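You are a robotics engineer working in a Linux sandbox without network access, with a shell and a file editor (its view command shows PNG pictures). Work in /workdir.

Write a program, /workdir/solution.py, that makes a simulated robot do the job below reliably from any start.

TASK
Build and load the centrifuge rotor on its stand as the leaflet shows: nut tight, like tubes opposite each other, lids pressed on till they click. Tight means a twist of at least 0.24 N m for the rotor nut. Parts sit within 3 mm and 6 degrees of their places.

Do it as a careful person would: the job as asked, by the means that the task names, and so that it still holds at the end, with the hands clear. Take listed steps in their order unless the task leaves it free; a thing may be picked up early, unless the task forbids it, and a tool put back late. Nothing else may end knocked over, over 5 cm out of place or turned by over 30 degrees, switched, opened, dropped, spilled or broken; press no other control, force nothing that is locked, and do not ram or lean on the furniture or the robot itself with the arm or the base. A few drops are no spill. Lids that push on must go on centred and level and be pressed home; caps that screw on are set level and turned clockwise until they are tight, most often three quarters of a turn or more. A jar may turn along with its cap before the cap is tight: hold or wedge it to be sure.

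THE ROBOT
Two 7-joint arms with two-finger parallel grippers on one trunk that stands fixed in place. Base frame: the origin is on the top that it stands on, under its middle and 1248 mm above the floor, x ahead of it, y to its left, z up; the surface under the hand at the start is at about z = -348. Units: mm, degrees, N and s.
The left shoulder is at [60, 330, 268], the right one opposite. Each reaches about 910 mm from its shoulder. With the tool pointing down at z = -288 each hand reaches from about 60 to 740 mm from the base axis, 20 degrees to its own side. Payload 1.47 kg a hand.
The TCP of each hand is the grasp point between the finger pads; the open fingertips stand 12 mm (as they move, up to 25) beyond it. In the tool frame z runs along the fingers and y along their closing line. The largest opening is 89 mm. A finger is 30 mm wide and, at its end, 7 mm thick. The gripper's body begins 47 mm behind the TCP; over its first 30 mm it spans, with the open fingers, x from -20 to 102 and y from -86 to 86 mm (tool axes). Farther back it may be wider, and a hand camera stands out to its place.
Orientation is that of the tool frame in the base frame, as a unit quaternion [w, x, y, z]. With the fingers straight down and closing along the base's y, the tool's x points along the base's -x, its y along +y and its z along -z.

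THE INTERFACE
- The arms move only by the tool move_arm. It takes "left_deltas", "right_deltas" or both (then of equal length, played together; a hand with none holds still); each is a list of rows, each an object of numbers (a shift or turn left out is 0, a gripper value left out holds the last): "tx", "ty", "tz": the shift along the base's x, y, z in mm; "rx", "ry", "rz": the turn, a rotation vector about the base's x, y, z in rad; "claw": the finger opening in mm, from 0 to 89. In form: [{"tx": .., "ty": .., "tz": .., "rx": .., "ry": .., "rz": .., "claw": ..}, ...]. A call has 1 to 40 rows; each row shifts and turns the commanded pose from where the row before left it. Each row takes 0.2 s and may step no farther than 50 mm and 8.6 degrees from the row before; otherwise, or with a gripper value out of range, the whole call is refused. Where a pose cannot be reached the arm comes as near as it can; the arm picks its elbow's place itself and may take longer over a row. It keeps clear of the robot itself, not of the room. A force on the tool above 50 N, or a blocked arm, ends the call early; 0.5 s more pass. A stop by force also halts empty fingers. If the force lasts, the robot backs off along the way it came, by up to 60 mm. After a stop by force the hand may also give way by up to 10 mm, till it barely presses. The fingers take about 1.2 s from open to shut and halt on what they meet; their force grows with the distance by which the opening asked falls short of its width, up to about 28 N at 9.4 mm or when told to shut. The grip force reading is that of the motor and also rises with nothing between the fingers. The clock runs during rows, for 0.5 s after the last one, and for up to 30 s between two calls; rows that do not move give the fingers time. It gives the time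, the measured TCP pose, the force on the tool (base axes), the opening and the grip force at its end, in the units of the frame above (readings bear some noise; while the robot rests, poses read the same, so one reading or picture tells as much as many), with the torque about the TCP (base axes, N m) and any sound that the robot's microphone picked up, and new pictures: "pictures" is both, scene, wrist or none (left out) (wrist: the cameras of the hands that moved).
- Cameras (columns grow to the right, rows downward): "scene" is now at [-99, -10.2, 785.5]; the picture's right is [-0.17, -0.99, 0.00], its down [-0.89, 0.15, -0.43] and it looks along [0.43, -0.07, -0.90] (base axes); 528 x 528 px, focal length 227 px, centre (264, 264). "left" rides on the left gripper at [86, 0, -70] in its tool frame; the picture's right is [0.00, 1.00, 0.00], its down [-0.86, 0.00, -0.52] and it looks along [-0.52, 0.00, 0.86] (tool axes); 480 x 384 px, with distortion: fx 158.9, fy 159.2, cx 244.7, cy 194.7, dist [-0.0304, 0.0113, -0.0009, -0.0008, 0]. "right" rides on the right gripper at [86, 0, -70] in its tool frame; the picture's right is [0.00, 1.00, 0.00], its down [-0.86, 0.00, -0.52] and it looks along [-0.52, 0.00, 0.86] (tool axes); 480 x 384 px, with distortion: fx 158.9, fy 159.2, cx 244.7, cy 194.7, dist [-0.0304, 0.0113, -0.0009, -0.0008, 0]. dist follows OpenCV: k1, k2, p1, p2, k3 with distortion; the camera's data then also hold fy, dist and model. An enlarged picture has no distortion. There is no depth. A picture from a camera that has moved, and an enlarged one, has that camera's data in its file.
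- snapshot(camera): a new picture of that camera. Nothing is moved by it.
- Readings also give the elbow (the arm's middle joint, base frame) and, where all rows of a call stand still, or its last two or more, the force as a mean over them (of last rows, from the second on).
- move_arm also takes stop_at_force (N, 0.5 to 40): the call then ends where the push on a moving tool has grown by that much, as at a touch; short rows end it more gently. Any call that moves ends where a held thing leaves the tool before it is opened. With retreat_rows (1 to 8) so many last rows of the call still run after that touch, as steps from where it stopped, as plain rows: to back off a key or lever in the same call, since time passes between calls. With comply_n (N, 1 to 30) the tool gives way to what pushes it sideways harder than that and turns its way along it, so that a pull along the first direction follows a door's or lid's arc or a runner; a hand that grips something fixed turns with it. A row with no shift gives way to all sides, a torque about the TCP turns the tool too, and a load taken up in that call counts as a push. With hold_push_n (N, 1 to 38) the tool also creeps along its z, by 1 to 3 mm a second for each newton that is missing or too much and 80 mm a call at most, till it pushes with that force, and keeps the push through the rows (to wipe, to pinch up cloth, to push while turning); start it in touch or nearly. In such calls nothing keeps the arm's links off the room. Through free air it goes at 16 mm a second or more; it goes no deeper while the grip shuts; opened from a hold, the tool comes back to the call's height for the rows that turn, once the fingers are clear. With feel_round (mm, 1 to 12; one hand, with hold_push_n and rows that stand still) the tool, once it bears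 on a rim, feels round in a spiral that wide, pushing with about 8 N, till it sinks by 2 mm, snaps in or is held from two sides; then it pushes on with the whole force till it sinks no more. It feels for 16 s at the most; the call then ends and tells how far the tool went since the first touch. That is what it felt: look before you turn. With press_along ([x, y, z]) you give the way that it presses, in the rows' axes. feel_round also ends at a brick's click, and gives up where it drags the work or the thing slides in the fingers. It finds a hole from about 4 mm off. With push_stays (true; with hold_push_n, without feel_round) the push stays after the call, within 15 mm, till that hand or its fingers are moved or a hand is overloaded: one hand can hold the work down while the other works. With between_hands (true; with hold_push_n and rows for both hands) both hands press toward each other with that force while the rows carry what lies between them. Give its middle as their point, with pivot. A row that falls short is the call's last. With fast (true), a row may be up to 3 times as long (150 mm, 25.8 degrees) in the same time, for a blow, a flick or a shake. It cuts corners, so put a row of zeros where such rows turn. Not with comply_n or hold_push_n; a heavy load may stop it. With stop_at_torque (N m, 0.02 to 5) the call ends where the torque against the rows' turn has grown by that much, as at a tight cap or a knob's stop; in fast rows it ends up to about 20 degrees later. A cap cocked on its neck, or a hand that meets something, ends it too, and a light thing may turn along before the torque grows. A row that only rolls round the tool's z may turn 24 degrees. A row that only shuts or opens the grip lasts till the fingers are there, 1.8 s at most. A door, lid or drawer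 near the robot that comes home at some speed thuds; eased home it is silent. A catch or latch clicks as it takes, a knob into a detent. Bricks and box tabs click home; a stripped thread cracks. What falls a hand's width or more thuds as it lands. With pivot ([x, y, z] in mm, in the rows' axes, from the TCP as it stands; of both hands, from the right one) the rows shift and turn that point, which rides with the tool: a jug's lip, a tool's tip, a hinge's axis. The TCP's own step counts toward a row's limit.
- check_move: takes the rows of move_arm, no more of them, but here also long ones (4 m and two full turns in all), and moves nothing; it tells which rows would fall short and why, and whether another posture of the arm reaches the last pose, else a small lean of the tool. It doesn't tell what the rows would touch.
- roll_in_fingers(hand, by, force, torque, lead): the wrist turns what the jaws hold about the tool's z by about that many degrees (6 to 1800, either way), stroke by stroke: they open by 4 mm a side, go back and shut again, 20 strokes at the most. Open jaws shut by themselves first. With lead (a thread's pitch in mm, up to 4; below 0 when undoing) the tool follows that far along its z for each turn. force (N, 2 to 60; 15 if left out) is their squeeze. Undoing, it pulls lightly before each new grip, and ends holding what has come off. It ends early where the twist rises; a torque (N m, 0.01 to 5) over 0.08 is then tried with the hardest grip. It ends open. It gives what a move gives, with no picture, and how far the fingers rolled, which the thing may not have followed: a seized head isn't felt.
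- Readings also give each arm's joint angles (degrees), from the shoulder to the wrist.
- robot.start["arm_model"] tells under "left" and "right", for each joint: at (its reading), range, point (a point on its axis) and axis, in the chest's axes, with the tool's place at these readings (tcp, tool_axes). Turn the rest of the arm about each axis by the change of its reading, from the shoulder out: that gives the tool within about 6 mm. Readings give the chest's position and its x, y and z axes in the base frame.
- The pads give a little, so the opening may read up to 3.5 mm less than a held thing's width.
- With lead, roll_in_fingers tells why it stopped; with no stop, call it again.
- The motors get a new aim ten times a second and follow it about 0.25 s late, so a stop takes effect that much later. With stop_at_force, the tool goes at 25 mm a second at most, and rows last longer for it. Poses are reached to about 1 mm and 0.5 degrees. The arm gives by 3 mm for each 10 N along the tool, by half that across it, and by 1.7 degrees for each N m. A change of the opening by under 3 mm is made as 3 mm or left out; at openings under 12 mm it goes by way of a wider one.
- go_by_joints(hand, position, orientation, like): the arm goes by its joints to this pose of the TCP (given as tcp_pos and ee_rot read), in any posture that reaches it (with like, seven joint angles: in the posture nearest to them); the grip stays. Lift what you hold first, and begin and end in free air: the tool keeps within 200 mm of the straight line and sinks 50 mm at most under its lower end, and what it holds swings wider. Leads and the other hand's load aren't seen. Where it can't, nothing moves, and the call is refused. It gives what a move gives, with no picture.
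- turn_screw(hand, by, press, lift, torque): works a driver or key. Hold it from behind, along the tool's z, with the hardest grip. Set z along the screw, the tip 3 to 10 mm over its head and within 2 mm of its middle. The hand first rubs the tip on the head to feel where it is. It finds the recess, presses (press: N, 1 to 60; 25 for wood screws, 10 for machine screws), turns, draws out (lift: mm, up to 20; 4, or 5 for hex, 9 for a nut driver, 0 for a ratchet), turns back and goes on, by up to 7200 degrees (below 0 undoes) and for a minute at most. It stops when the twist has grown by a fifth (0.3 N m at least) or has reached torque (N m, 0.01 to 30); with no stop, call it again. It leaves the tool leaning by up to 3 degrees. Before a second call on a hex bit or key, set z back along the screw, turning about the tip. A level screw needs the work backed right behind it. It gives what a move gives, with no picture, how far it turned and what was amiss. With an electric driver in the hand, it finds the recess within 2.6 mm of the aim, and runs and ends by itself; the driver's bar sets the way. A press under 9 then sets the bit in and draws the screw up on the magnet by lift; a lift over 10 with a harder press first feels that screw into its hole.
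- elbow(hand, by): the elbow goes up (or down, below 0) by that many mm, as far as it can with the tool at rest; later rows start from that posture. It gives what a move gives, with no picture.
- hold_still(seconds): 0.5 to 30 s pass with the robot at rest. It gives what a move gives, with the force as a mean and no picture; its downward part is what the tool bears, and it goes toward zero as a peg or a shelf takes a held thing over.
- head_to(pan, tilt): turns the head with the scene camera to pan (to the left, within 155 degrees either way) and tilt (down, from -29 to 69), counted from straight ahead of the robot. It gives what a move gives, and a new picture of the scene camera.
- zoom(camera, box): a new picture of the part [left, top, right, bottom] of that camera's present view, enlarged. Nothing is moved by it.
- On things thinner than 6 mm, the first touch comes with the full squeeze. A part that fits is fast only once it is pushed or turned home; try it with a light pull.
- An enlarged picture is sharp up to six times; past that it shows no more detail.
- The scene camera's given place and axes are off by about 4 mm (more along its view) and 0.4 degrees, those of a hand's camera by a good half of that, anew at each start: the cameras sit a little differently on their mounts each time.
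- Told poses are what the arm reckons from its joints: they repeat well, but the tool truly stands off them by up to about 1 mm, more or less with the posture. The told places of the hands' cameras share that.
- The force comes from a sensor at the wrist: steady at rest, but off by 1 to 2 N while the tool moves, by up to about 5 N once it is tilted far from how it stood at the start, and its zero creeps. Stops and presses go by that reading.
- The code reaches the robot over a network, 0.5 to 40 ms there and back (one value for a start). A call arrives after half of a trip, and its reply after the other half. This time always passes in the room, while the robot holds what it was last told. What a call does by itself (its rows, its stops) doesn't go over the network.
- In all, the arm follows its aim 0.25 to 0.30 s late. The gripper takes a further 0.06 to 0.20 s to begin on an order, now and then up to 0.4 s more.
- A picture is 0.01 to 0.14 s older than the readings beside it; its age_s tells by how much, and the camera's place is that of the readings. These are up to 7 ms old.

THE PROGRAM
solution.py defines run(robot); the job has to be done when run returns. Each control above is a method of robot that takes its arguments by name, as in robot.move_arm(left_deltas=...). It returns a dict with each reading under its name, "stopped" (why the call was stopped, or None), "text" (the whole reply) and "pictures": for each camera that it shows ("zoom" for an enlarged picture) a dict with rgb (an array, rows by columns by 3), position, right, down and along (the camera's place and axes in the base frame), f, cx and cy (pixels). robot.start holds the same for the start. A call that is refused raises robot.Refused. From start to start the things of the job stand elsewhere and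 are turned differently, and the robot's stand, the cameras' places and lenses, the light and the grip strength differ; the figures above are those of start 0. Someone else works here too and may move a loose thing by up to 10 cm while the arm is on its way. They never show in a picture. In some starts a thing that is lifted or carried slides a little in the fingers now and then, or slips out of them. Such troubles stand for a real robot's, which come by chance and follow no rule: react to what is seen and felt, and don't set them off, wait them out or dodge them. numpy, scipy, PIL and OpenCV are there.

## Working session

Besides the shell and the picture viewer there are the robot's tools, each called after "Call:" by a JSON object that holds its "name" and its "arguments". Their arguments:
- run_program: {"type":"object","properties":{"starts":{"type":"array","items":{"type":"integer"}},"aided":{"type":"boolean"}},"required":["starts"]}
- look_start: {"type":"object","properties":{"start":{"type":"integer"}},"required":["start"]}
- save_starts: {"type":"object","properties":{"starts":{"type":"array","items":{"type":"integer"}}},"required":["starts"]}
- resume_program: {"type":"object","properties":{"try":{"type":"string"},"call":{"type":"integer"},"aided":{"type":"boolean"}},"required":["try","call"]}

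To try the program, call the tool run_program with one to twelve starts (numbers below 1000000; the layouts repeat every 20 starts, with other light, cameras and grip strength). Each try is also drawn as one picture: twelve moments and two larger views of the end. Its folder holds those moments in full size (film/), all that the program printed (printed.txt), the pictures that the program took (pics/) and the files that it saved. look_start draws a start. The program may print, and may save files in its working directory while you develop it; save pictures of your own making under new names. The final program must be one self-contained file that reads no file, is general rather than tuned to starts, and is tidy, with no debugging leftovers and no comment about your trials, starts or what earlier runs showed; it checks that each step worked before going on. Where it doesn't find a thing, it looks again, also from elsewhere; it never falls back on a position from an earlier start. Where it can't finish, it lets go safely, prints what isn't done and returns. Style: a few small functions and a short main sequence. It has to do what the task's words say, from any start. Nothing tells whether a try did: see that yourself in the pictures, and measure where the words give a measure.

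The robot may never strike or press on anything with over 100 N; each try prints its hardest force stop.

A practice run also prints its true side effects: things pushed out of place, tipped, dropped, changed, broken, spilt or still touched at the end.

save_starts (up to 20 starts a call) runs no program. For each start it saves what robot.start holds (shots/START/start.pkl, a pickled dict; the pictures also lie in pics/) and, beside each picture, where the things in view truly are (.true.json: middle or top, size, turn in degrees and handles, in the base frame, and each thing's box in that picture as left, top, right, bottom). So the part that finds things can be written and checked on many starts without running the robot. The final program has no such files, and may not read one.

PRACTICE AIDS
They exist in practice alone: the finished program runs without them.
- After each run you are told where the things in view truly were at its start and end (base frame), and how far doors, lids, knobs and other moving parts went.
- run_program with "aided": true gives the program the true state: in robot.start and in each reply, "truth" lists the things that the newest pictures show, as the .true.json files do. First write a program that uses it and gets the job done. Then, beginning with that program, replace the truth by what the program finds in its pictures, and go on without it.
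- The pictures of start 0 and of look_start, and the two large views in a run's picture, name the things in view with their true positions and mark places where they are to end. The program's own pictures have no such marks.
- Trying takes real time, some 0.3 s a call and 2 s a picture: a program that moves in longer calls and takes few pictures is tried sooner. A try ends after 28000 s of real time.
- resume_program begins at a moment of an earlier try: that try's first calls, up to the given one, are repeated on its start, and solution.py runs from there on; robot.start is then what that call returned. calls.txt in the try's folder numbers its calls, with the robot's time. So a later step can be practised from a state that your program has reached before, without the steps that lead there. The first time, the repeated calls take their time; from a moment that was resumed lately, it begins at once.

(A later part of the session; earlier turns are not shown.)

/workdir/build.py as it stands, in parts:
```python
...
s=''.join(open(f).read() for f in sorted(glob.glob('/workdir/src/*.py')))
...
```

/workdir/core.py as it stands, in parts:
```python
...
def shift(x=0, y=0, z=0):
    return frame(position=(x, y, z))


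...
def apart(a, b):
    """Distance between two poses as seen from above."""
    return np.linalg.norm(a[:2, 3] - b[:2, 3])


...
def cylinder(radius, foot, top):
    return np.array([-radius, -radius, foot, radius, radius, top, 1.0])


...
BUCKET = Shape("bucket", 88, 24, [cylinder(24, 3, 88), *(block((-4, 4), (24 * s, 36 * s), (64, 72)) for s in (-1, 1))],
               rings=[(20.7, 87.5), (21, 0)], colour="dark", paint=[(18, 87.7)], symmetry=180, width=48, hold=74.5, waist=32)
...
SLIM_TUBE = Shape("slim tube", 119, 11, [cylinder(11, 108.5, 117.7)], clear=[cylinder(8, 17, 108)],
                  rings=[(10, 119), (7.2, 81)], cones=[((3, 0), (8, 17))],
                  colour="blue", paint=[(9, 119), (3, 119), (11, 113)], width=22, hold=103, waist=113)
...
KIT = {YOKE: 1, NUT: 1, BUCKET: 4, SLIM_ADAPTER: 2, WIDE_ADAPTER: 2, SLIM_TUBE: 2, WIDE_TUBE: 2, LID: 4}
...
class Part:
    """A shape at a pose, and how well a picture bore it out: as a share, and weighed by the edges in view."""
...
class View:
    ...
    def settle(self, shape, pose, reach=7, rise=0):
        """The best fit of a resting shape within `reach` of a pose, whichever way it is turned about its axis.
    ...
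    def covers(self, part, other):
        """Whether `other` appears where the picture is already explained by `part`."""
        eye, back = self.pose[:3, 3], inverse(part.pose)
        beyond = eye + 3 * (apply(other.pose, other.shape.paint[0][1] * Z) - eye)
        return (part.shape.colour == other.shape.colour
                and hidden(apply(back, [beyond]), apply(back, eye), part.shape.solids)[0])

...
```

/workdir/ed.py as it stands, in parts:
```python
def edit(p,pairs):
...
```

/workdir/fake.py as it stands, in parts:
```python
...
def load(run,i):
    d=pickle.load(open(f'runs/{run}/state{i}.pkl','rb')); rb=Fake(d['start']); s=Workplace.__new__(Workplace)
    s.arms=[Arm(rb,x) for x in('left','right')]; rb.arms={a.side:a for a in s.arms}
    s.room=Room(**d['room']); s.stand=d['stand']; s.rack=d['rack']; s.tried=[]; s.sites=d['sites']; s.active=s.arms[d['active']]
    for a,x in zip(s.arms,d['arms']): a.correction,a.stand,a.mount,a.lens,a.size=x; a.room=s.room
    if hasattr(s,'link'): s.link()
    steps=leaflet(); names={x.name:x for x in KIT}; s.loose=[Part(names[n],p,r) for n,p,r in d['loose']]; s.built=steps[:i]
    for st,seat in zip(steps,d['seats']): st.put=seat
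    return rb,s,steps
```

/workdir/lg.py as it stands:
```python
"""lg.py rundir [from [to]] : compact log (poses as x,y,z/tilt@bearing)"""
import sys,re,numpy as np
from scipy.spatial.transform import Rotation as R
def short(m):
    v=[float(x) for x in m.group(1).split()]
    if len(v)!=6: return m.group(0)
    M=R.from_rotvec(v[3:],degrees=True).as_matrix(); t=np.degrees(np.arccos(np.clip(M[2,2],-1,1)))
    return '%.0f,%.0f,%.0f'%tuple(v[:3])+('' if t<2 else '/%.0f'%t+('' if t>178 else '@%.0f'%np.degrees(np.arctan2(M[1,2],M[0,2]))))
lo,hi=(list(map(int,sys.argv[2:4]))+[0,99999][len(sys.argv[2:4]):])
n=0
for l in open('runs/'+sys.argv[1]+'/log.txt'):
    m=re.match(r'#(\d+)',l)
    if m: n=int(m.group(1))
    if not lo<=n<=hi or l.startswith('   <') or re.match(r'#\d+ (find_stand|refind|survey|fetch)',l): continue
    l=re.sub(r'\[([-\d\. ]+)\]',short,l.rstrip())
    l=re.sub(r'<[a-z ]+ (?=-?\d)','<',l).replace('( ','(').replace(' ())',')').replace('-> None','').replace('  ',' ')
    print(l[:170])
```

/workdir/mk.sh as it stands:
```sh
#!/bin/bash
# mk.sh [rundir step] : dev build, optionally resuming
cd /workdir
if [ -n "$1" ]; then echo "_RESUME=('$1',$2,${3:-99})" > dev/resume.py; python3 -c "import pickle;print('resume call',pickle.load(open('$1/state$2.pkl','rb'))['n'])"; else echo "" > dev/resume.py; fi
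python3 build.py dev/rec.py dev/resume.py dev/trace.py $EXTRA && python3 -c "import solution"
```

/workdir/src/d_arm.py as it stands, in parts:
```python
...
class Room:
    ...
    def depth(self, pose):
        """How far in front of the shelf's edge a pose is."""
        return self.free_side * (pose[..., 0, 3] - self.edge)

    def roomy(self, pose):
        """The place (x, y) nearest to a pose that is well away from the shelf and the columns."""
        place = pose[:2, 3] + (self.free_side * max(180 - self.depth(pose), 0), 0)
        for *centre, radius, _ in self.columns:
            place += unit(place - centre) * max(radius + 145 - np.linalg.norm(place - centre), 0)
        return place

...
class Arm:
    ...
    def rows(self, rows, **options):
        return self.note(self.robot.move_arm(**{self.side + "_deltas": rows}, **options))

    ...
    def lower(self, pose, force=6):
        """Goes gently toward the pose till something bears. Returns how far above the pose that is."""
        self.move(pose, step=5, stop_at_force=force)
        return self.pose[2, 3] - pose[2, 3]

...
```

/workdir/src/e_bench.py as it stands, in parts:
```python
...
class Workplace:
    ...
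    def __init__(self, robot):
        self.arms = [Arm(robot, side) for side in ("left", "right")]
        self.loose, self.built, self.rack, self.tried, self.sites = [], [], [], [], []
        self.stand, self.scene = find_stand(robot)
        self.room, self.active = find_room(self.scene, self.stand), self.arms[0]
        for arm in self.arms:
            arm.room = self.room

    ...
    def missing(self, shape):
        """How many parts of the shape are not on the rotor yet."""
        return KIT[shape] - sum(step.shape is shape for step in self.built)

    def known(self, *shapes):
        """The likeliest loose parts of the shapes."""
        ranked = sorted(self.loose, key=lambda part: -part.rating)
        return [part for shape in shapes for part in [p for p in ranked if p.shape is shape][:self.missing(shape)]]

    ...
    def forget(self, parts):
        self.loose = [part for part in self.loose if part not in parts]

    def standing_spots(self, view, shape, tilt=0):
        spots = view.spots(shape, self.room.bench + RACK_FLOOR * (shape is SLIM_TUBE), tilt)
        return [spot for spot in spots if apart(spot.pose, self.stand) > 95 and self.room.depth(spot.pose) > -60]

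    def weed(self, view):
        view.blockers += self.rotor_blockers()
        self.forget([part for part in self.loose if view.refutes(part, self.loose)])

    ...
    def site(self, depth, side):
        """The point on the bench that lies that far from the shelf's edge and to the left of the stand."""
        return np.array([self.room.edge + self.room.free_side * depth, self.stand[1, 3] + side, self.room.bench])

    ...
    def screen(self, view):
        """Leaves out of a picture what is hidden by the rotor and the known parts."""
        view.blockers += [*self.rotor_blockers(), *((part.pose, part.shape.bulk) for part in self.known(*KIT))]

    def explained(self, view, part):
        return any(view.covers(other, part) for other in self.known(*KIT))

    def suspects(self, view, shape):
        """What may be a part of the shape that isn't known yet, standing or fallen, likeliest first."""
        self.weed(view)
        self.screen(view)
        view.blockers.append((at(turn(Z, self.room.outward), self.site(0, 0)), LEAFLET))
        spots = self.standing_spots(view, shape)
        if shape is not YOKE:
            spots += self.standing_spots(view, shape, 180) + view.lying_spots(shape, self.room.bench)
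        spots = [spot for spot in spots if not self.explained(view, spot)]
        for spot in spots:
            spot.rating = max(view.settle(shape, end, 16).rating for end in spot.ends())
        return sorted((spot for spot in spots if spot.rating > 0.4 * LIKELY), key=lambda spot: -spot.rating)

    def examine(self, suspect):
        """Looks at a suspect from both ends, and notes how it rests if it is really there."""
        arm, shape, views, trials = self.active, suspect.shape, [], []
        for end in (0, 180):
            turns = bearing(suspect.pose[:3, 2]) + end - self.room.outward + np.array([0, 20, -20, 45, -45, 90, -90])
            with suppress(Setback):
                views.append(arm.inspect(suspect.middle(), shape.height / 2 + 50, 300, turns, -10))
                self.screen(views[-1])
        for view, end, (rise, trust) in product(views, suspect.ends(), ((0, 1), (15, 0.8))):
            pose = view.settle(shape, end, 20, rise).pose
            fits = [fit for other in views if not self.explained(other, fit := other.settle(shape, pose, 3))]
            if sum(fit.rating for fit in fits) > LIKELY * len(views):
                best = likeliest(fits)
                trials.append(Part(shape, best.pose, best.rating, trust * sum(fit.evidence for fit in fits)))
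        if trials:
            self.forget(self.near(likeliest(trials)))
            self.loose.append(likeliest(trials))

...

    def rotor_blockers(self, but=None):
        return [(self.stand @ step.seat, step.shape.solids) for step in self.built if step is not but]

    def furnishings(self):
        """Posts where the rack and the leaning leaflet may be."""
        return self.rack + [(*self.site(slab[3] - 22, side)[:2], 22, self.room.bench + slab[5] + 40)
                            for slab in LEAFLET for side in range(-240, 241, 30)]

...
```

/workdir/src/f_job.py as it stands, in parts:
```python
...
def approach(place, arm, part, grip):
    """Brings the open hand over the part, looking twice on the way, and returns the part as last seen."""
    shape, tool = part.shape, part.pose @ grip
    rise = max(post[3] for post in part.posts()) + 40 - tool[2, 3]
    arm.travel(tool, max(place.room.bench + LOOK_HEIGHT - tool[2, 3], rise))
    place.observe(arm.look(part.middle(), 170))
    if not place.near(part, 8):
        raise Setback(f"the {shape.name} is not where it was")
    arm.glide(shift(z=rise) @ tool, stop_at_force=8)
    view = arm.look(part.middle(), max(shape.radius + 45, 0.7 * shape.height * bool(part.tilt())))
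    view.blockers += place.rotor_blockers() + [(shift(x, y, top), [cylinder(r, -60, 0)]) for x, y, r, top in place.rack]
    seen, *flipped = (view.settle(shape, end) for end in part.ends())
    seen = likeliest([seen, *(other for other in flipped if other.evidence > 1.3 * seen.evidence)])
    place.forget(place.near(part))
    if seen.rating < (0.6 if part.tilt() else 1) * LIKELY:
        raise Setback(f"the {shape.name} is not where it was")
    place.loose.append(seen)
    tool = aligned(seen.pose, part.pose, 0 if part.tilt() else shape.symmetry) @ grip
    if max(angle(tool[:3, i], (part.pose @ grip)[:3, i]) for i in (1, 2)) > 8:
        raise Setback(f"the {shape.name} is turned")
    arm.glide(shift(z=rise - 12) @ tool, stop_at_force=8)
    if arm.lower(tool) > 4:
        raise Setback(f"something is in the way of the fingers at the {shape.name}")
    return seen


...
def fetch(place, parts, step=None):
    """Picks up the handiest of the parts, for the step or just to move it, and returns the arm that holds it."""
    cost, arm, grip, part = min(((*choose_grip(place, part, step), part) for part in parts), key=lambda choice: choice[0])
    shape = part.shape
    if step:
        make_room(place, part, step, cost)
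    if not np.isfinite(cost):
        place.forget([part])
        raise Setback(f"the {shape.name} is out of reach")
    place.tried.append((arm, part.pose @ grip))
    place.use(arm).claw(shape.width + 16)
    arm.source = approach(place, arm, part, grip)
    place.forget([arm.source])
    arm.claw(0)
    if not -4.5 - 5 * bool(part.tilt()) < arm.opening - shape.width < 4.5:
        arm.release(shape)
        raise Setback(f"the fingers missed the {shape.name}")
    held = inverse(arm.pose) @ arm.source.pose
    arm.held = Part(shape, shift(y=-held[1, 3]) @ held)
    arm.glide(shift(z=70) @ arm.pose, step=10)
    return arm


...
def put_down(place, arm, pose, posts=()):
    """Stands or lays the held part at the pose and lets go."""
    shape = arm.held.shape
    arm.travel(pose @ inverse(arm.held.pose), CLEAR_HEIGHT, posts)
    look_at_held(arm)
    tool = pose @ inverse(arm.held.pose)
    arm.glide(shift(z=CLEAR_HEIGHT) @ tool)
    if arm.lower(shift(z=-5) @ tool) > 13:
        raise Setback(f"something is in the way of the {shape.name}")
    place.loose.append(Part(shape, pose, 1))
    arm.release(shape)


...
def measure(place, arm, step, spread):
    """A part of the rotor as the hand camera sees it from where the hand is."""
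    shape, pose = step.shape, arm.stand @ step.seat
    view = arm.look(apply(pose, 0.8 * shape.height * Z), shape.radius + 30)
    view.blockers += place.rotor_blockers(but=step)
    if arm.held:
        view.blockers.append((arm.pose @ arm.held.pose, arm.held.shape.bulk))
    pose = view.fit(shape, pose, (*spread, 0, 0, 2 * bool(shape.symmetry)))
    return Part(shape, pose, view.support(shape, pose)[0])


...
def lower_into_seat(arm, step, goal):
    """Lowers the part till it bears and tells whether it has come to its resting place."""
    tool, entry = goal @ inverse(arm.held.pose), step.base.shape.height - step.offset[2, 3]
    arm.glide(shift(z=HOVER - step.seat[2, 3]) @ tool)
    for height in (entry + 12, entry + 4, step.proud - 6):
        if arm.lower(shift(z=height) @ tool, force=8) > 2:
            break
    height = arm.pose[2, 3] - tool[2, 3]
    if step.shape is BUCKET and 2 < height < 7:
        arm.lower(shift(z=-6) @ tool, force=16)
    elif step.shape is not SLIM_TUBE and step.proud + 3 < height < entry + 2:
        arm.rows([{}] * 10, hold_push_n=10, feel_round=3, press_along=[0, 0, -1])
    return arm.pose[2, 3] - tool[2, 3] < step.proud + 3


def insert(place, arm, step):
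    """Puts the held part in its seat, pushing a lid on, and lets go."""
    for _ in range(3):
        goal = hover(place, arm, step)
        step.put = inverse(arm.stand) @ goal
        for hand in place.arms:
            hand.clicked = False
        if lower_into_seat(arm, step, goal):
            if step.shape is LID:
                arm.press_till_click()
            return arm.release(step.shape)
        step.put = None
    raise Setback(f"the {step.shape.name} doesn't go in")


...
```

```bash
cd /workdir && python3 - <<'E'
from ed import edit
edit('src/d_arm.py',[
('''    def roomy(self, pose):''','''    def in_the_open(self, part):
        """Whether a part is neither far under the shelf nor at the foot of a column."""
        middle = shift(*part.middle())
        return self.depth(middle) > -60 and all(apart(middle, shift(x, y)) > r + 30 for x, y, r, _ in self.columns)

    def roomy(self, pose):'''),
])
edit('src/e_bench.py',[
('''        self.loose, self.built, self.rack, self.tried, self.sites = [], [], [], [], []''',
 '''        self.loose, self.built, self.rack, self.snags, self.tried, self.sites = [], [], [], [], [], []'''),
('''    def standing_spots(self, view, shape, tilt=0):''','''    def take(self, part):
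        """Strikes a part off the list, along with any surplus of its kind that could pass for it later."""
        self.forget([part])
        others = self.known(part.shape)[:self.missing(part.shape) - 1]
        self.forget([other for other in self.loose if other.shape is part.shape and other not in others])

    def standing_spots(self, view, shape, tilt=0):'''),
('''> 95 and self.room.depth(spot.pose) > -60]''','''> 95 and self.room.in_the_open(spot)]'''),
('''        view.blockers += self.rotor_blockers()
''','''        view.blockers += self.fixtures()
'''),
('''[*self.rotor_blockers(), *((part''','''[*self.fixtures(), *((part'''),
('''        """Leaves out of a picture what is hidden by the rotor and the known parts."""''','''        """Leaves out of a picture what is hidden by the fixtures and the known parts."""'''),
('''    def explained(self, view, part):
        return any(view.covers(other, part) for other in self.known(*KIT))''',
'''    def plausible(self, view, part):
        """Whether a sighting is in the open and isn't just a known part seen again."""
        return self.room.in_the_open(part) and not any(view.covers(other, part) for other in self.known(*KIT))'''),
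('''if not self.explained(view, spot)]''','''if self.plausible(view, spot)]'''),
('''if not self.explained(other, fit := other.settle(shape, pose, 3))]''','''if self.plausible(other, fit := other.settle(shape, pose, 3))]'''),
('''    def rotor_blockers(self, but=None):
        return [(self.stand @ step.seat, step.shape.solids) for step in self.built if step is not but]''',
'''    def fixtures(self, but=None):
        """Poses and solids of the robot's columns and of what is on the rotor."""
        columns = [(shift(x, y), [cylinder(radius, 0, top)]) for x, y, radius, top in self.room.columns]
        return columns + [(self.stand @ step.seat, step.shape.solids) for step in self.built if step is not but]'''),
('''        """Posts where the rack and the leaning leaflet may be."""
        return self.rack + [(*self.site(slab[3] - 22, side)[:2], 22, self.room.bench + slab[5] + 40)
                            for slab in LEAFLET for side in range(-240, 241, 30)]''',
'''        """Posts where the rack and the leaning leaflet may be, and where something unseen was in the way."""
        return self.rack + self.snags + [(*self.site(slab[3] - 22, side)[:2], 22, self.room.bench + slab[5] + 40)
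                                         for slab in LEAFLET for side in range(-240, 241, 30)]'''),
])
edit('src/f_job.py',[
('''    view.blockers += place.rotor_blockers() + [''','''    view.blockers += place.fixtures() + ['''),
('''    view.blockers += place.rotor_blockers(but=step)''','''    view.blockers += place.fixtures(but=step)'''),
('''    place.forget([arm.source])
''','''    place.take(arm.source)
'''),
('''    if arm.lower(shift(z=-5) @ tool) > 13:
''','''    if arm.lower(shift(z=-5) @ tool) > 13:
        place.snags.append((*Part(shape, pose).middle()[:2], 45, place.room.bench + 90))
'''),
(('''    height = arm.pose[2, 3] - tool[2, 3]
    if step.shape is BUCKET''','''def insert('''),
'''    slack = 6.5 if entry - step.proud > 12 else 3
    if step.shape is not SLIM_TUBE and step.proud + slack < arm.pose[2, 3] - tool[2, 3] < entry + 2:
        arm.rows([{}] * 10, hold_push_n=10, feel_round=3, press_along=[0, 0, -1])
    return arm.pose[2, 3] - tool[2, 3] < step.proud + slack


'''),
('''    """Lowers the part till it bears and tells whether it has come to its resting place."""''',
 '''    """Lowers the part till it bears and tells whether it is so deep in its seat that it can be let go."""'''),
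])
edit('dev/trace.py',[("s.tried=[];","s.tried=[]; s.snags=[];")])
edit('fake.py',[("s.tried=[];","s.tried=[]; s.snags=[];")])
E
grep -n "rotor_blockers\|explained" -r src *.py dev | grep -v "^core\|^solution" | cut -c1-120; ./mk.sh; cat t_obs.py
```

```text
src/b_view.py:409:        """Whether `other` appears where the picture is already explained by `part`."""
from dl import *
from t_plan import things,Fake
import time,sys
for d in sys.argv[1:]:
    s=int(d.split('start')[1])%20
    R=recs(d); S=[r for r in R if r['tag']=='survey'][:8]; th=alltruth(S+[dict(truth=things(s))]); C=corrections(d)
    W=Workplace.__new__(Workplace); W.loose=[];W.built=[];W.stand=tpose(th[0]);W.room=find_room(View(Fake(s).start['pictures']['scene']),W.stand)
    t0=time.time()
    for r in S: W.observe(mkview(r,C))
    print(d,'%.0fs'%(time.time()-t0))
    for sh in KIT:
        L=sorted([p for p in W.loose if p.shape is sh],key=lambda p:-p.rating)
        print('  %-13s'%sh.name,'MISSING' if len(L)<KIT[sh] else '',' '.join(('| ' if i==KIT[sh] else '')+'%.2f(e%.0f)'%(p.rating,min([apart(tpose(t),p.pose) for t in th if SH[t['name']] is sh],default=999)) for i,p in enumerate(L)))
```

```bash
cd /workdir && sed -i "s/if not lo<=n<=hi or l.startswith('   <')/if not lo<=n<=hi or 'refused go_by' in l or l.startswith('   <')/" lg.py && export OMP_NUM_THREADS=1 OPENBLAS_NUM_THREADS=1 && python3 t_sim.py 025_start2 025_start41 2>&1 | tail -12 && ./mk.sh
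```

```text
025_start2 legs 221 cpu 42
  bucket [247. 407.] left cost 9.7 yaw -24 lean -20 gap 10 legs 14 [  3. -30. -15. 165. -20.  63. -21.] [117.  -8. -44. 140.  11.  59.  44.] 
  bucket [160. 467.] left cost 8.6 yaw 57 lean -20 gap 23 legs 15 [-39. -35. -17. 167.  -9.  67.  10.] [ 47. -21.   6. 154.  23.  59.  46.] 
  bucket [112. 224.] left cost 12.0 yaw -43 lean -30 gap 38 legs 10 [ 52. -36.   1. 170.   6.  75.   7.] [ 53.  12.   7. 119.  23.  69.  40.] 
  slim adapter [ 121. -227.] right cost 12.6 yaw 60 lean -20 gap 24 legs 20 [ 59. -52.   0. 174.  -0.  77.  -1.] [ 60.   6.   1. 121.  -2.  72.  -5.] 
  slim adapter [ 457. -284.] right cost 46.3 yaw -90 lean -10 gap -12 legs 15 [  3.  -3.  -1. 141.  15.  42.  81.] [ 90. -26. -15. 157.   4.  44. 112.] 
  slim tube [ 274. -404.] right cost 4.3 yaw -15 lean -10 gap 1 legs 14 [ -7. -36. -12. 162.  -8.  63.   3.] [ 90. -28. -15. 154.   3.  49. 114.] 
  lid [ 228. -158.] right cost 6.7 yaw -15 lean -10 gap 1 legs 12 [ 29. -20.  14. 169.  22.  38.  39.] [ 90. -28. -15. 155.   3.  48. 113.] 
  lid [ 141. -148.] left cost 8.7 yaw -165 lean 0 gap -3 legs 24 [ 38.  26.  43. 124. -28.  40. -65.] [ 55. -33.  11. 158.   7.  55. -53.] 
025_start41 legs 262 cpu 44
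```

Call:
{"name": "run_program", "arguments": {"starts": [100,101,102,103,104,105,106,107,108,109,110,111], "aided": true}}

```text
start 100: the program ran to its end; ended at 1199 s after 778 calls; force stops 0; side effects: none; picture: runs/027_start100/film.png
truly, at the start (base frame, mm): rotor stand middle [415.0, -56.0, -284.0], turned 84.0 degrees; rotor yoke middle [387.0, -281.0, -334.0], turned 97.0 degrees; rotor bucket middle [459.0, -458.0, -304.0], turned -177.0 degrees; wide bore adapter middle [453.0, 238.0, -300.0], turned -165.0 degrees; wide culture tube middle [256.0, 280.0, -290.0], turned -38.0 degrees; rotor bucket middle [340.0, -445.0, -304.0], turned 60.0 degrees; slim bore adapter middle [351.0, 75.0, -300.0], turned 170.0 degrees; slim culture tube middle [376.0, 355.0, -283.0], turned 90.0 degrees; rotor bucket middle [588.0, -275.0, -304.0], turned 78.0 degrees; wide bore adapter middle [376.0, 146.0, -300.0], turned -7.0 degrees; wide culture tube middle [567.0, 405.0, -290.0], turned 161.0 degrees; rotor bucket middle [241.0, -471.0, -304.0], turned -164.0 degrees; slim bore adapter middle [364.0, 282.0, -300.0], turned -20.0 degrees; slim culture tube middle [264.0, 355.0, -283.0], turned 90.0 degrees; rotor nut middle [621.0, -382.0, -338.0], turned -141.0 degrees; bucket lid middle [566.0, 48.0, -321.0], turned -149.0 degrees
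truly, at the end (base frame, mm): rotor stand middle [415.0, -56.0, -284.0], turned 84.0 degrees; rotor yoke middle [414.0, -56.0, -250.0], turned 175.0 degrees; rotor bucket middle [409.0, -127.0, -274.0], turned 85.0 degrees; wide bore adapter middle [408.0, -127.0, -266.0], turned 155.0 degrees; wide culture tube middle [420.0, 16.0, -252.0], turned -29.0 degrees; rotor bucket middle [486.0, -62.0, -274.0], turned 175.0 degrees; slim bore adapter middle [343.0, -50.0, -266.0], turned -165.0 degrees; slim culture tube middle [342.0, -50.0, -250.0], turned 25.0 degrees; rotor bucket middle [343.0, -50.0, -274.0], turned 175.0 degrees; wide bore adapter middle [420.0, 15.0, -266.0], turned -12.0 degrees; wide culture tube middle [408.0, -127.0, -252.0], turned 97.0 degrees; rotor bucket middle [420.0, 15.0, -274.0], turned -95.0 degrees; slim bore adapter middle [486.0, -62.0, -266.0], turned -75.0 degrees; slim culture tube middle [486.0, -61.0, -250.0], turned -80.0 degrees; rotor nut middle [415.0, -56.0, -226.0], turned -134.0 degrees; bucket lid middle [409.0, -127.0, -210.0], turned -170.0 degrees
calls 778 real 1951 cpu 111

start 101: the program ran to its end; ended at 1463 s after 937 calls; force stops 0; side effects: none; picture: runs/027_start101/film.png
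truly, at the start (base frame, mm): rotor stand middle [186.0, -1.0, 64.0], turned -83.0 degrees; rotor yoke middle [257.0, 210.0, 14.0], turned -90.0 degrees; wide bore adapter middle [237.0, -336.0, 48.0], turned -176.0 degrees; rotor bucket middle [111.0, 225.0, 44.0], turned -119.0 degrees; slim bore adapter middle [122.0, -228.0, 48.0], turned 61.0 degrees; slim culture tube middle [274.0, -405.0, 65.0], turned -90.0 degrees; rotor bucket middle [370.0, 366.0, 44.0], turned 170.0 degrees; wide bore adapter middle [366.0, -328.0, 48.0], turned 27.0 degrees; wide culture tube middle [297.0, -492.0, 58.0], turned 29.0 degrees; rotor bucket middle [247.0, 407.0, 44.0], turned 5.0 degrees; slim bore adapter middle [457.0, -285.0, 48.0], turned -53.0 degrees; slim culture tube middle [386.0, -405.0, 65.0], turned -90.0 degrees; rotor nut middle [348.0, 480.0, 10.0], turned -111.0 degrees; bucket lid middle [138.0, -148.0, 27.0], turned -75.0 degrees; bucket lid middle [208.0, -243.0, 27.0], turned 111.0 degrees; bucket lid middle [225.0, -158.0, 27.0], turned -106.0 degrees
truly, at the end (base frame, mm): rotor stand middle [186.0, -1.0, 64.0], turned -83.0 degrees; rotor yoke middle [186.0, -1.0, 98.0], turned -83.0 degrees; rotor bucket middle [177.0, 71.0, 74.0], turned 97.0 degrees; wide bore adapter middle [196.0, -72.0, 82.0], turned -111.0 degrees; wide culture tube middle [196.0, -72.0, 97.0], turned 175.0 degrees; rotor bucket middle [196.0, -72.0, 74.0], turned -83.0 degrees; slim bore adapter middle [258.0, 7.0, 82.0], turned 68.0 degrees; slim culture tube middle [114.0, -9.0, 99.0], turned -114.0 degrees; rotor bucket middle [258.0, 7.0, 74.0], turned -173.0 degrees; wide bore adapter middle [178.0, 71.0, 82.0], turned 156.0 degrees; wide culture tube middle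 [178.0, 72.0, 96.0], turned -128.0 degrees; rotor bucket middle [115.0, -8.0, 74.0], turned 7.0 degrees; slim bore adapter middle [115.0, -8.0, 82.0], turned 133.0 degrees; slim culture tube middle [258.0, 7.0, 98.0], turned 7.0 degrees; rotor nut middle [186.0, -1.0, 122.0], turned 109.0 degrees; bucket lid middle [177.0, 71.0, 139.0], turned -8.0 degrees
calls 937 real 2256 cpu 180

start 102: the program ran to its end; ended at 1140 s after 758 calls; force stops 0; side effects: none; picture: runs/027_start102/film.png
truly, at the start (base frame, mm): rotor stand middle [412.0, -74.0, -284.0], turned -1.0 degrees; rotor yoke middle [471.0, -303.0, -334.0], turned 99.0 degrees; rotor bucket middle [340.0, -499.0, -304.0], turned 87.0 degrees; wide bore adapter middle [440.0, 75.0, -300.0], turned 160.0 degrees; rotor bucket middle [641.0, -429.0, -304.0], turned 61.0 degrees; slim bore adapter middle [364.0, 238.0, -300.0], turned 91.0 degrees; slim culture tube middle [364.0, 344.0, -283.0], turned 84.0 degrees; rotor bucket middle [456.0, -498.0, -304.0], turned -67.0 degrees; wide bore adapter middle [281.0, 244.0, -300.0], turned 32.0 degrees; wide culture tube middle [364.0, 432.0, -290.0], turned -96.0 degrees; slim bore adapter middle [485.0, 171.0, -300.0], turned -66.0 degrees; slim culture tube middle [253.0, 356.0, -283.0], turned 84.0 degrees; bucket lid middle [521.0, 81.0, -321.0], turned -34.0 degrees; bucket lid middle [585.0, 398.0, -321.0], turned 170.0 degrees; bucket lid middle [637.0, 166.0, -321.0], turned -40.0 degrees; bucket lid middle [354.0, 112.0, -321.0], turned 95.0 degrees
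truly, at the end (base frame, mm): rotor stand middle [412.0, -74.0, -284.0], turned -1.0 degrees; rotor yoke middle [413.0, -74.0, -250.0], turned 89.0 degrees; rotor bucket middle [412.0, -146.0, -274.0], turned 89.0 degrees; wide bore adapter middle [341.0, -73.0, -266.0], turned 157.0 degrees; wide culture tube middle [484.0, -78.0, -252.0], turned -167.0 degrees; rotor bucket middle [414.0, -2.0, -274.0], turned 89.0 degrees; slim bore adapter middle [414.0, -1.0, -266.0], turned 60.0 degrees; slim culture tube middle [413.0, -1.0, -250.0], turned 37.0 degrees; rotor bucket middle [341.0, -73.0, -274.0], turned -2.0 degrees; wide bore adapter middle [485.0, -78.0, -266.0], turned -15.0 degrees; wide culture tube middle [340.0, -73.0, -251.0], turned -172.0 degrees; rotor bucket middle [485.0, -77.0, -274.0], turned -1.0 degrees; slim bore adapter middle [411.0, -146.0, -266.0], turned -80.0 degrees; slim culture tube middle [410.0, -146.0, -249.0], turned -67.0 degrees; rotor nut middle [412.0, -74.0, -226.0], turned -40.0 degrees; bucket lid middle [414.0, -2.0, -209.0], turned -35.0 degrees
calls 757 real 1820 cpu 98

start 103: the program ran to its end; ended at 1442 s after 913 calls; force stops 0; side effects: none; picture: runs/027_start103/film.png
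truly, at the start (base frame, mm): rotor stand middle [393.0, -50.0, -284.0], turned 90.0 degrees; rotor yoke middle [526.0, -256.0, -334.0], turned -12.0 degrees; rotor bucket middle [382.0, -408.0, -304.0], turned -178.0 degrees; wide bore adapter middle [590.0, 341.0, -300.0], turned 99.0 degrees; wide culture tube middle [290.0, 282.0, -290.0], turned 145.0 degrees; slim culture tube middle [376.0, 355.0, -283.0], turned 90.0 degrees; rotor bucket middle [461.0, -549.0, -304.0], turned 111.0 degrees; wide bore adapter middle [295.0, 199.0, -300.0], turned 71.0 degrees; wide culture tube middle [405.0, 77.0, -290.0], turned 59.0 degrees; rotor bucket middle [245.0, -410.0, -304.0], turned 80.0 degrees; slim bore adapter middle [574.0, 430.0, -300.0], turned 65.0 degrees; slim culture tube middle [264.0, 355.0, -283.0], turned 90.0 degrees; rotor nut middle [632.0, -400.0, -338.0], turned -53.0 degrees; bucket lid middle [570.0, 86.0, -321.0], turned -93.0 degrees; bucket lid middle [386.0, 174.0, -321.0], turned -43.0 degrees; bucket lid middle [585.0, 226.0, -321.0], turned -74.0 degrees
truly, at the end (base frame, mm): rotor stand middle [393.0, -50.0, -284.0], turned 90.0 degrees; rotor yoke middle [393.0, -50.0, -250.0], turned 0.0 degrees; rotor bucket middle [322.0, -51.0, -274.0], turned 0.0 degrees; wide bore adapter middle [394.0, -123.0, -266.0], turned 7.0 degrees; wide culture tube middle [391.0, 22.0, -252.0], turned 155.0 degrees; rotor bucket middle [391.0, 21.0, -274.0], turned 90.0 degrees; slim culture tube middle [322.0, -51.0, -250.0], turned 43.0 degrees; rotor bucket middle [465.0, -53.0, -274.0], turned 179.0 degrees; wide bore adapter middle [391.0, 21.0, -266.0], turned 85.0 degrees; wide culture tube middle [393.0, -123.0, -251.0], turned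 87.0 degrees; rotor bucket middle [394.0, -123.0, -274.0], turned 90.0 degrees; slim bore adapter middle [322.0, -51.0, -266.0], turned -12.0 degrees; slim culture tube middle [463.0, -53.0, -249.0], turned 179.0 degrees; rotor nut middle [393.0, -50.0, -226.0], turned -5.0 degrees; bucket lid middle [394.0, -123.0, -209.0], turned -125.0 degrees; bucket lid middle [322.0, -51.0, -209.0], turned -76.0 degrees
calls 911 real 2292 cpu 170

start 104: the program ran to its end; ended at 1143 s after 769 calls; force stops 0; side effects: none; picture: runs/027_start104/film.png
truly, at the start (base frame, mm): rotor stand middle [381.0, 48.0, -284.0], turned 89.0 degrees; rotor yoke middle [388.0, -161.0, -334.0], turned 90.0 degrees; rotor bucket middle [558.0, -171.0, -304.0], turned -95.0 degrees; wide bore adapter middle [418.0, 542.0, -300.0], turned -20.0 degrees; wide culture tube middle [532.0, 285.0, -290.0], turned 177.0 degrees; rotor bucket middle [569.0, -361.0, -304.0], turned 177.0 degrees; slim bore adapter middle [530.0, 435.0, -300.0], turned 8.0 degrees; slim culture tube middle [376.0, 452.0, -283.0], turned 96.0 degrees; wide bore adapter middle [436.0, 209.0, -300.0], turned -3.0 degrees; wide culture tube middle [329.0, 343.0, -290.0], turned 121.0 degrees; rotor bucket middle [334.0, -416.0, -304.0], turned -170.0 degrees; slim bore adapter middle [201.0, 542.0, -300.0], turned 23.0 degrees; slim culture tube middle [264.0, 439.0, -283.0], turned 96.0 degrees; rotor nut middle [354.0, -289.0, -338.0], turned 130.0 degrees; bucket lid middle [322.0, 212.0, -321.0], turned -53.0 degrees; bucket lid middle [562.0, -40.0, -321.0], turned 27.0 degrees
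truly, at the end (base frame, mm): rotor stand middle [381.0, 48.0, -284.0], turned 89.0 degrees; rotor yoke middle [381.0, 49.0, -250.0], turned 179.0 degrees; rotor bucket middle [382.0, 120.0, -274.0], turned -91.0 degrees; wide bore adapter middle [453.0, 48.0, -266.0], turned -95.0 degrees; wide culture tube middle [309.0, 48.0, -252.0], turned 131.0 degrees; rotor bucket middle [453.0, 48.0, -274.0], turned 179.0 degrees; slim bore adapter middle [382.0, 120.0, -266.0], turned -22.0 degrees; slim culture tube middle [381.0, 121.0, -250.0], turned 50.0 degrees; rotor bucket middle [310.0, 49.0, -274.0], turned 179.0 degrees; wide bore adapter middle [310.0, 48.0, -266.0], turned -31.0 degrees; wide culture tube middle [452.0, 48.0, -251.0], turned 75.0 degrees; rotor bucket middle [382.0, -23.0, -274.0], turned -91.0 degrees; slim bore adapter middle [381.0, -23.0, -266.0], turned -23.0 degrees; slim culture tube middle [381.0, -22.0, -250.0], turned -39.0 degrees; rotor nut middle [381.0, 48.0, -226.0], turned 160.0 degrees; bucket lid middle [382.0, 120.0, -209.0], turned -69.0 degrees
calls 762 real 1869 cpu 107

start 105: the program ran to its end; ended at 1265 s after 818 calls; force stops 0; side effects: none; picture: runs/027_start105/film.png
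truly, at the start (base frame, mm): rotor stand middle [384.0, 34.0, -284.0], turned 90.0 degrees; rotor yoke middle [385.0, -160.0, -334.0], turned 86.0 degrees; rotor bucket middle [447.0, -427.0, -304.0], turned -41.0 degrees; wide bore adapter middle [485.0, 541.0, -300.0], turned 176.0 degrees; wide culture tube middle [294.0, 524.0, -290.0], turned -24.0 degrees; rotor bucket middle [211.0, -230.0, -304.0], turned 3.0 degrees; slim bore adapter middle [585.0, 428.0, -300.0], turned 129.0 degrees; slim culture tube middle [376.0, 455.0, -283.0], turned 90.0 degrees; rotor bucket middle [272.0, -445.0, -304.0], turned -18.0 degrees; wide bore adapter middle [356.0, 237.0, -300.0], turned -84.0 degrees; wide culture tube middle [566.0, 538.0, -290.0], turned -126.0 degrees; rotor bucket middle [319.0, -329.0, -304.0], turned -95.0 degrees; slim bore adapter middle [485.0, 365.0, -300.0], turned -5.0 degrees; slim culture tube middle [264.0, 455.0, -283.0], turned 90.0 degrees; rotor nut middle [529.0, -185.0, -338.0], turned -112.0 degrees; bucket lid middle [600.0, -79.0, -321.0], turned -86.0 degrees
truly, at the end (base frame, mm): rotor stand middle [384.0, 34.0, -284.0], turned 90.0 degrees; rotor yoke middle [384.0, 34.0, -250.0], turned 90.0 degrees; rotor bucket middle [312.0, 33.0, -274.0], turned -180.0 degrees; wide bore adapter middle [384.0, 106.0, -266.0], turned 118.0 degrees; wide culture tube middle [385.0, -38.0, -252.0], turned -112.0 degrees; rotor bucket middle [385.0, -38.0, -274.0], turned -90.0 degrees; slim bore adapter middle [313.0, 34.0, -266.0], turned 68.0 degrees; slim culture tube middle [457.0, 37.0, -249.0], turned 31.0 degrees; rotor bucket middle [384.0, 106.0, -274.0], turned 90.0 degrees; wide bore adapter middle [385.0, -38.0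, -266.0], turned -114.0 degrees; wide culture tube middle [384.0, 106.0, -252.0], turned 176.0 degrees; rotor bucket middle [456.0, 36.0, -274.0], turned 1.0 degrees; slim bore adapter middle [457.0, 36.0, -266.0], turned -49.0 degrees; slim culture tube middle [313.0, 34.0, -250.0], turned -29.0 degrees; rotor nut middle [384.0, 34.0, -226.0], turned -80.0 degrees; bucket lid middle [384.0, 106.0, -209.0], turned -41.0 degrees
calls 818 real 1937 cpu 133

start 106: the program ran to its end; ended at 1353 s after 890 calls; force stops 0; side effects: none; picture: runs/027_start106/film.png
truly, at the start (base frame, mm): rotor stand middle [514.0, 63.0, -284.0], turned 91.0 degrees; rotor yoke middle [382.0, -134.0, -334.0], turned 92.0 degrees; rotor bucket middle [607.0, -95.0, -304.0], turned 83.0 degrees; wide bore adapter middle [212.0, 526.0, -300.0], turned 91.0 degrees; wide culture tube middle [480.0, 358.0, -290.0], turned 138.0 degrees; rotor bucket middle [388.0, -384.0, -304.0], turned 163.0 degrees; slim bore adapter middle [633.0, 408.0, -300.0], turned -170.0 degrees; slim culture tube middle [376.0, 455.0, -283.0], turned 90.0 degrees; rotor bucket middle [521.0, -309.0, -304.0], turned 119.0 degrees; wide bore adapter middle [244.0, 382.0, -300.0], turned -71.0 degrees; wide culture tube middle [507.0, 465.0, -290.0], turned 127.0 degrees; rotor bucket middle [193.0, -383.0, -304.0], turned 156.0 degrees; slim bore adapter middle [360.0, 162.0, -300.0], turned 48.0 degrees; slim culture tube middle [264.0, 455.0, -283.0], turned 90.0 degrees; rotor nut middle [553.0, -410.0, -338.0], turned -136.0 degrees; bucket lid middle [460.0, 266.0, -321.0], turned 165.0 degrees
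truly, at the end (base frame, mm): rotor stand middle [514.0, 63.0, -284.0], turned 91.0 degrees; rotor yoke middle [514.0, 63.0, -250.0], turned 91.0 degrees; rotor bucket middle [586.0, 64.0, -274.0], turned -179.0 degrees; wide bore adapter middle [517.0, -8.0, -266.0], turned 16.0 degrees; wide culture tube middle [513.0, 135.0, -252.0], turned 94.0 degrees; rotor bucket middle [513.0, 135.0, -274.0], turned 91.0 degrees; slim bore adapter middle [442.0, 62.0, -266.0], turned 147.0 degrees; slim culture tube middle [586.0, 65.0, -249.0], turned 47.0 degrees; rotor bucket middle [442.0, 62.0, -274.0], turned -179.0 degrees; wide bore adapter middle [513.0, 135.0, -266.0], turned -144.0 degrees; wide culture tube middle [516.0, -8.0, -251.0], turned 68.0 degrees; rotor bucket middle [517.0, -9.0, -274.0], turned 91.0 degrees; slim bore adapter middle [585.0, 64.0, -266.0], turned 35.0 degrees; slim culture tube middle [441.0, 63.0, -250.0], turned -44.0 degrees; rotor nut middle [514.0, 63.0, -226.0], turned -81.0 degrees; bucket lid middle [586.0, 64.0, -209.0], turned 151.0 degrees
calls 889 real 2131 cpu 150

start 107: the program ran to its end; ended at 1213 s after 767 calls; force stops 0; side effects: none; picture: runs/027_start107/film.png
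truly, at the start (base frame, mm): rotor stand middle [486.0, -35.0, -284.0], turned -92.0 degrees; rotor yoke middle [392.0, -280.0, -334.0], turned 90.0 degrees; rotor bucket middle [634.0, -292.0, -304.0], turned 58.0 degrees; wide bore adapter middle [354.0, 288.0, -300.0], turned -107.0 degrees; wide culture tube middle [419.0, 446.0, -290.0], turned 50.0 degrees; rotor bucket middle [547.0, -447.0, -304.0], turned -127.0 degrees; slim bore adapter middle [533.0, 308.0, -300.0], turned -126.0 degrees; slim culture tube middle [369.0, 396.0, -283.0], turned 99.0 degrees; rotor bucket middle [369.0, -430.0, -304.0], turned 45.0 degrees; wide bore adapter middle [342.0, 199.0, -300.0], turned 0.0 degrees; wide culture tube middle [617.0, 118.0, -290.0], turned -121.0 degrees; rotor bucket middle [269.0, -516.0, -304.0], turned -170.0 degrees; slim bore adapter middle [267.0, 298.0, -300.0], turned 54.0 degrees; slim culture tube middle [258.0, 378.0, -283.0], turned 99.0 degrees; rotor nut middle [556.0, -307.0, -338.0], turned 10.0 degrees; bucket lid middle [328.0, -90.0, -321.0], turned -62.0 degrees
truly, at the end (base frame, mm): rotor stand middle [486.0, -35.0, -284.0], turned -92.0 degrees; rotor yoke middle [487.0, -35.0, -250.0], turned 88.0 degrees; rotor bucket middle [484.0, -107.0, -274.0], turned 88.0 degrees; wide bore adapter middle [558.0, -39.0, -266.0], turned -140.0 degrees; wide culture tube middle [557.0, -38.0, -252.0], turned 2.0 degrees; rotor bucket middle [490.0, 36.0, -274.0], turned -92.0 degrees; slim bore adapter middle [490.0, 36.0, -266.0], turned -158.0 degrees; slim culture tube middle [489.0, 36.0, -250.0], turned 52.0 degrees; rotor bucket middle [414.0, -32.0, -274.0], turned 178.0 degrees; wide bore adapter middle [414.0,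 -31.0, -266.0], turned -18.0 degrees; wide culture tube middle [414.0, -31.0, -251.0], turned -153.0 degrees; rotor bucket middle [558.0, -39.0, -274.0], turned -2.0 degrees; slim bore adapter middle [483.0, -107.0, -266.0], turned 142.0 degrees; slim culture tube middle [483.0, -106.0, -250.0], turned -53.0 degrees; rotor nut middle [486.0, -35.0, -226.0], turned 111.0 degrees; bucket lid middle [490.0, 36.0, -209.0], turned -49.0 degrees
calls 767 real 1961 cpu 128

start 108: the program ran to its end; ended at 1341 s after 856 calls; force stops 0; side effects: none; picture: runs/027_start108/film.png
truly, at the start (base frame, mm): rotor stand middle [467.0, 49.0, -284.0], turned -3.0 degrees; rotor yoke middle [392.0, -148.0, -334.0], turned 90.0 degrees; rotor bucket middle [505.0, -293.0, -304.0], turned 88.0 degrees; wide bore adapter middle [423.0, 378.0, -300.0], turned -179.0 degrees; wide culture tube middle [417.0, 320.0, -290.0], turned -99.0 degrees; rotor bucket middle [259.0, -444.0, -304.0], turned -125.0 degrees; slim bore adapter middle [515.0, 278.0, -300.0], turned 86.0 degrees; slim culture tube middle [370.0, 464.0, -283.0], turned 89.0 degrees; rotor bucket middle [415.0, -327.0, -304.0], turned -27.0 degrees; wide bore adapter middle [356.0, 542.0, -300.0], turned -140.0 degrees; wide culture tube middle [231.0, 335.0, -290.0], turned -99.0 degrees; rotor bucket middle [315.0, -330.0, -304.0], turned 171.0 degrees; slim bore adapter middle [336.0, 217.0, -300.0], turned 166.0 degrees; slim culture tube middle [258.0, 466.0, -283.0], turned 89.0 degrees; rotor nut middle [202.0, -275.0, -338.0], turned -149.0 degrees; bucket lid middle [421.0, 233.0, -321.0], turned -3.0 degrees
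truly, at the end (base frame, mm): rotor stand middle [466.0, 48.0, -284.0], turned -3.0 degrees; rotor yoke middle [466.0, 48.0, -250.0], turned 88.0 degrees; rotor bucket middle [539.0, 46.0, -274.0], turned 178.0 degrees; wide bore adapter middle [466.0, -23.0, -266.0], turned 88.0 degrees; wide culture tube middle [470.0, 120.0, -252.0], turned -132.0 degrees; rotor bucket middle [466.0, -24.0, -274.0], turned 88.0 degrees; slim bore adapter middle [395.0, 50.0, -266.0], turned 57.0 degrees; slim culture tube middle [539.0, 47.0, -250.0], turned 27.0 degrees; rotor bucket middle [395.0, 50.0, -274.0], turned -2.0 degrees; wide bore adapter middle [470.0, 120.0, -266.0], turned 130.0 degrees; wide culture tube middle [466.0, -23.0, -252.0], turned -118.0 degrees; rotor bucket middle [471.0, 120.0, -274.0], turned 88.0 degrees; slim bore adapter middle [539.0, 46.0, -266.0], turned 119.0 degrees; slim culture tube middle [394.0, 50.0, -249.0], turned -34.0 degrees; rotor nut middle [466.0, 48.0, -226.0], turned -104.0 degrees; bucket lid middle [395.0, 50.0, -209.0], turned -35.0 degrees
calls 854 real 2103 cpu 153

start 109: the program ran to its end; ended at 1158 s after 753 calls; force stops 0; side effects: none; picture: runs/027_start109/film.png
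truly, at the start (base frame, mm): rotor stand middle [392.0, -54.0, -284.0], turned 92.0 degrees; rotor yoke middle [635.0, -190.0, -334.0], turned -74.0 degrees; rotor bucket middle [207.0, -312.0, -304.0], turned -75.0 degrees; wide bore adapter middle [365.0, 118.0, -300.0], turned 97.0 degrees; wide culture tube middle [394.0, 445.0, -290.0], turned 30.0 degrees; rotor bucket middle [365.0, -409.0, -304.0], turned -161.0 degrees; slim bore adapter middle [225.0, 427.0, -300.0], turned -170.0 degrees; slim culture tube middle [368.0, 351.0, -283.0], turned 85.0 degrees; wide bore adapter middle [434.0, 225.0, -300.0], turned -20.0 degrees; wide culture tube middle [312.0, 355.0, -285.0], turned 85.0 degrees; rotor bucket middle [449.0, -361.0, -304.0], turned 21.0 degrees; slim culture tube middle [257.0, 360.0, -283.0], turned 85.0 degrees; rotor nut middle [306.0, -553.0, -338.0], turned 4.0 degrees; bucket lid middle [437.0, 95.0, -321.0], turned 93.0 degrees; bucket lid middle [629.0, 248.0, -321.0], turned 170.0 degrees; bucket lid middle [565.0, 25.0, -321.0], turned -153.0 degrees
truly, at the end (base frame, mm): rotor stand middle [392.0, -54.0, -284.0], turned 92.0 degrees; rotor yoke middle [392.0, -54.0, -250.0], turned -89.0 degrees; rotor bucket middle [464.0, -53.0, -274.0], turned 2.0 degrees; wide bore adapter middle [320.0, -56.0, -266.0], turned 85.0 degrees; wide culture tube middle [319.0, -56.0, -252.0], turned -58.0 degrees; rotor bucket middle [394.0, -126.0, -274.0], turned -88.0 degrees; slim bore adapter middle [391.0, 18.0, -266.0], turned 72.0 degrees; slim culture tube middle [391.0, 19.0, -250.0], turned 42.0 degrees; rotor bucket middle [320.0, -56.0, -274.0], turned -179.0 degrees; wide bore adapter middle [464.0, -53.0, -266.0],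 turned -48.0 degrees; wide culture tube middle [464.0, -53.0, -251.0], turned 41.0 degrees; rotor bucket middle [391.0, 18.0, -274.0], turned 92.0 degrees; slim bore adapter middle [394.0, -126.0, -266.0], turned 2.0 degrees; slim culture tube middle [394.0, -126.0, -249.0], turned -79.0 degrees; rotor nut middle [392.0, -54.0, -226.0], turned 86.0 degrees; bucket lid middle [464.0, -53.0, -209.0], turned 4.0 degrees
calls 752 real 1929 cpu 103

start 110: the program ran to its end; ended at 1377 s after 901 calls; force stops 0; side effects: none; picture: runs/027_start110/film.png
truly, at the start (base frame, mm): rotor stand middle [390.0, -62.0, -284.0], turned 84.0 degrees; rotor yoke middle [393.0, -260.0, -334.0], turned 90.0 degrees; rotor bucket middle [305.0, -391.0, -304.0], turned -86.0 degrees; wide bore adapter middle [328.0, 189.0, -300.0], turned 74.0 degrees; wide culture tube middle [429.0, 292.0, -290.0], turned -158.0 degrees; rotor bucket middle [511.0, -539.0, -304.0], turned 136.0 degrees; slim bore adapter middle [417.0, 190.0, -300.0], turned 123.0 degrees; slim culture tube middle [376.0, 355.0, -283.0], turned 90.0 degrees; rotor bucket middle [437.0, -414.0, -304.0], turned 171.0 degrees; wide bore adapter middle [420.0, 115.0, -300.0], turned -147.0 degrees; wide culture tube middle [254.0, 277.0, -290.0], turned 93.0 degrees; slim bore adapter middle [366.0, 287.0, -300.0], turned -76.0 degrees; slim culture tube middle [264.0, 355.0, -283.0], turned 90.0 degrees; rotor nut middle [572.0, -323.0, -338.0], turned -54.0 degrees; bucket lid middle [565.0, 217.0, -321.0], turned -33.0 degrees; bucket lid middle [630.0, 8.0, -321.0], turned 2.0 degrees
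truly, at the end (base frame, mm): rotor stand middle [390.0, -62.0, -284.0], turned 84.0 degrees; rotor yoke middle [390.0, -62.0, -250.0], turned 174.0 degrees; rotor bucket middle [462.0, -70.0, -274.0], turned -6.0 degrees; wide bore adapter middle [398.0, 10.0, -266.0], turned 54.0 degrees; wide culture tube middle [383.0, -133.0, -252.0], turned 149.0 degrees; rotor bucket middle [383.0, -133.0, -274.0], turned 84.0 degrees; slim bore adapter middle [461.0, -70.0, -266.0], turned 140.0 degrees; slim culture tube middle [319.0, -55.0, -250.0], turned 24.0 degrees; rotor bucket middle [319.0, -54.0, -274.0], turned -6.0 degrees; wide bore adapter middle [382.0, -133.0, -266.0], turned -126.0 degrees; wide culture tube middle [398.0, 10.0, -252.0], turned 133.0 degrees; rotor bucket middle [398.0, 10.0, -274.0], turned 84.0 degrees; slim bore adapter middle [319.0, -55.0, -266.0], turned -111.0 degrees; slim culture tube middle [461.0, -69.0, -250.0], turned 117.0 degrees; rotor nut middle [390.0, -62.0, -226.0], turned -30.0 degrees; bucket lid middle [462.0, -70.0, -209.0], turned -68.0 degrees
calls 900 real 2208 cpu 122

start 111: the program ran to its end; ended at 1299 s after 860 calls; force stops 0; side effects: none; picture: runs/027_start111/film.png
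truly, at the start (base frame, mm): rotor stand middle [389.0, -61.0, -284.0], turned 87.0 degrees; rotor yoke middle [391.0, -270.0, -334.0], turned 98.0 degrees; rotor bucket middle [599.0, -268.0, -304.0], turned -58.0 degrees; wide bore adapter middle [641.0, 367.0, -300.0], turned -117.0 degrees; wide culture tube middle [362.0, 428.0, -290.0], turned -133.0 degrees; rotor bucket middle [413.0, -433.0, -304.0], turned 120.0 degrees; slim bore adapter middle [438.0, 175.0, -300.0], turned -153.0 degrees; slim culture tube middle [376.0, 355.0, -283.0], turned 90.0 degrees; rotor bucket middle [248.0, -440.0, -304.0], turned 96.0 degrees; wide bore adapter middle [278.0, 432.0, -300.0], turned 143.0 degrees; wide culture tube middle [336.0, 123.0, -290.0], turned 177.0 degrees; slim bore adapter middle [575.0, 292.0, -300.0], turned -47.0 degrees; slim culture tube middle [264.0, 355.0, -283.0], turned 90.0 degrees; rotor nut middle [555.0, -515.0, -338.0], turned 155.0 degrees; bucket lid middle [552.0, -52.0, -321.0], turned -148.0 degrees; bucket lid middle [325.0, 232.0, -321.0], turned 70.0 degrees
truly, at the end (base frame, mm): rotor stand middle [389.0, -61.0, -284.0], turned 87.0 degrees; rotor yoke middle [389.0, -62.0, -250.0], turned 87.0 degrees; rotor bucket middle [392.0, 10.0, -274.0], turned -93.0 degrees; wide bore adapter middle [317.0, -58.0, -266.0], turned 164.0 degrees; wide culture tube middle [460.0, -66.0, -251.0], turned 165.0 degrees; rotor bucket middle [385.0, -133.0, -274.0], turned 87.0 degrees; slim bore adapter middle [393.0, 10.0, -266.0], turned -171.0 degrees; slim culture tube middle [393.0, 11.0, -250.0], turned 42.0 degrees; rotor bucket middle [317.0, -57.0, -274.0], turned 177.0 degrees; wide bore adapter middle [460.0,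 -66.0, -266.0], turned 5.0 degrees; wide culture tube middle [316.0, -58.0, -252.0], turned 143.0 degrees; rotor bucket middle [460.0, -66.0, -274.0], turned 177.0 degrees; slim bore adapter middle [385.0, -133.0, -266.0], turned -110.0 degrees; slim culture tube middle [384.0, -133.0, -250.0], turned -64.0 degrees; rotor nut middle [389.0, -61.0, -226.0], turned -150.0 degrees; bucket lid middle [317.0, -57.0, -210.0], turned -167.0 degrees
calls 859 real 2029 cpu 153
```

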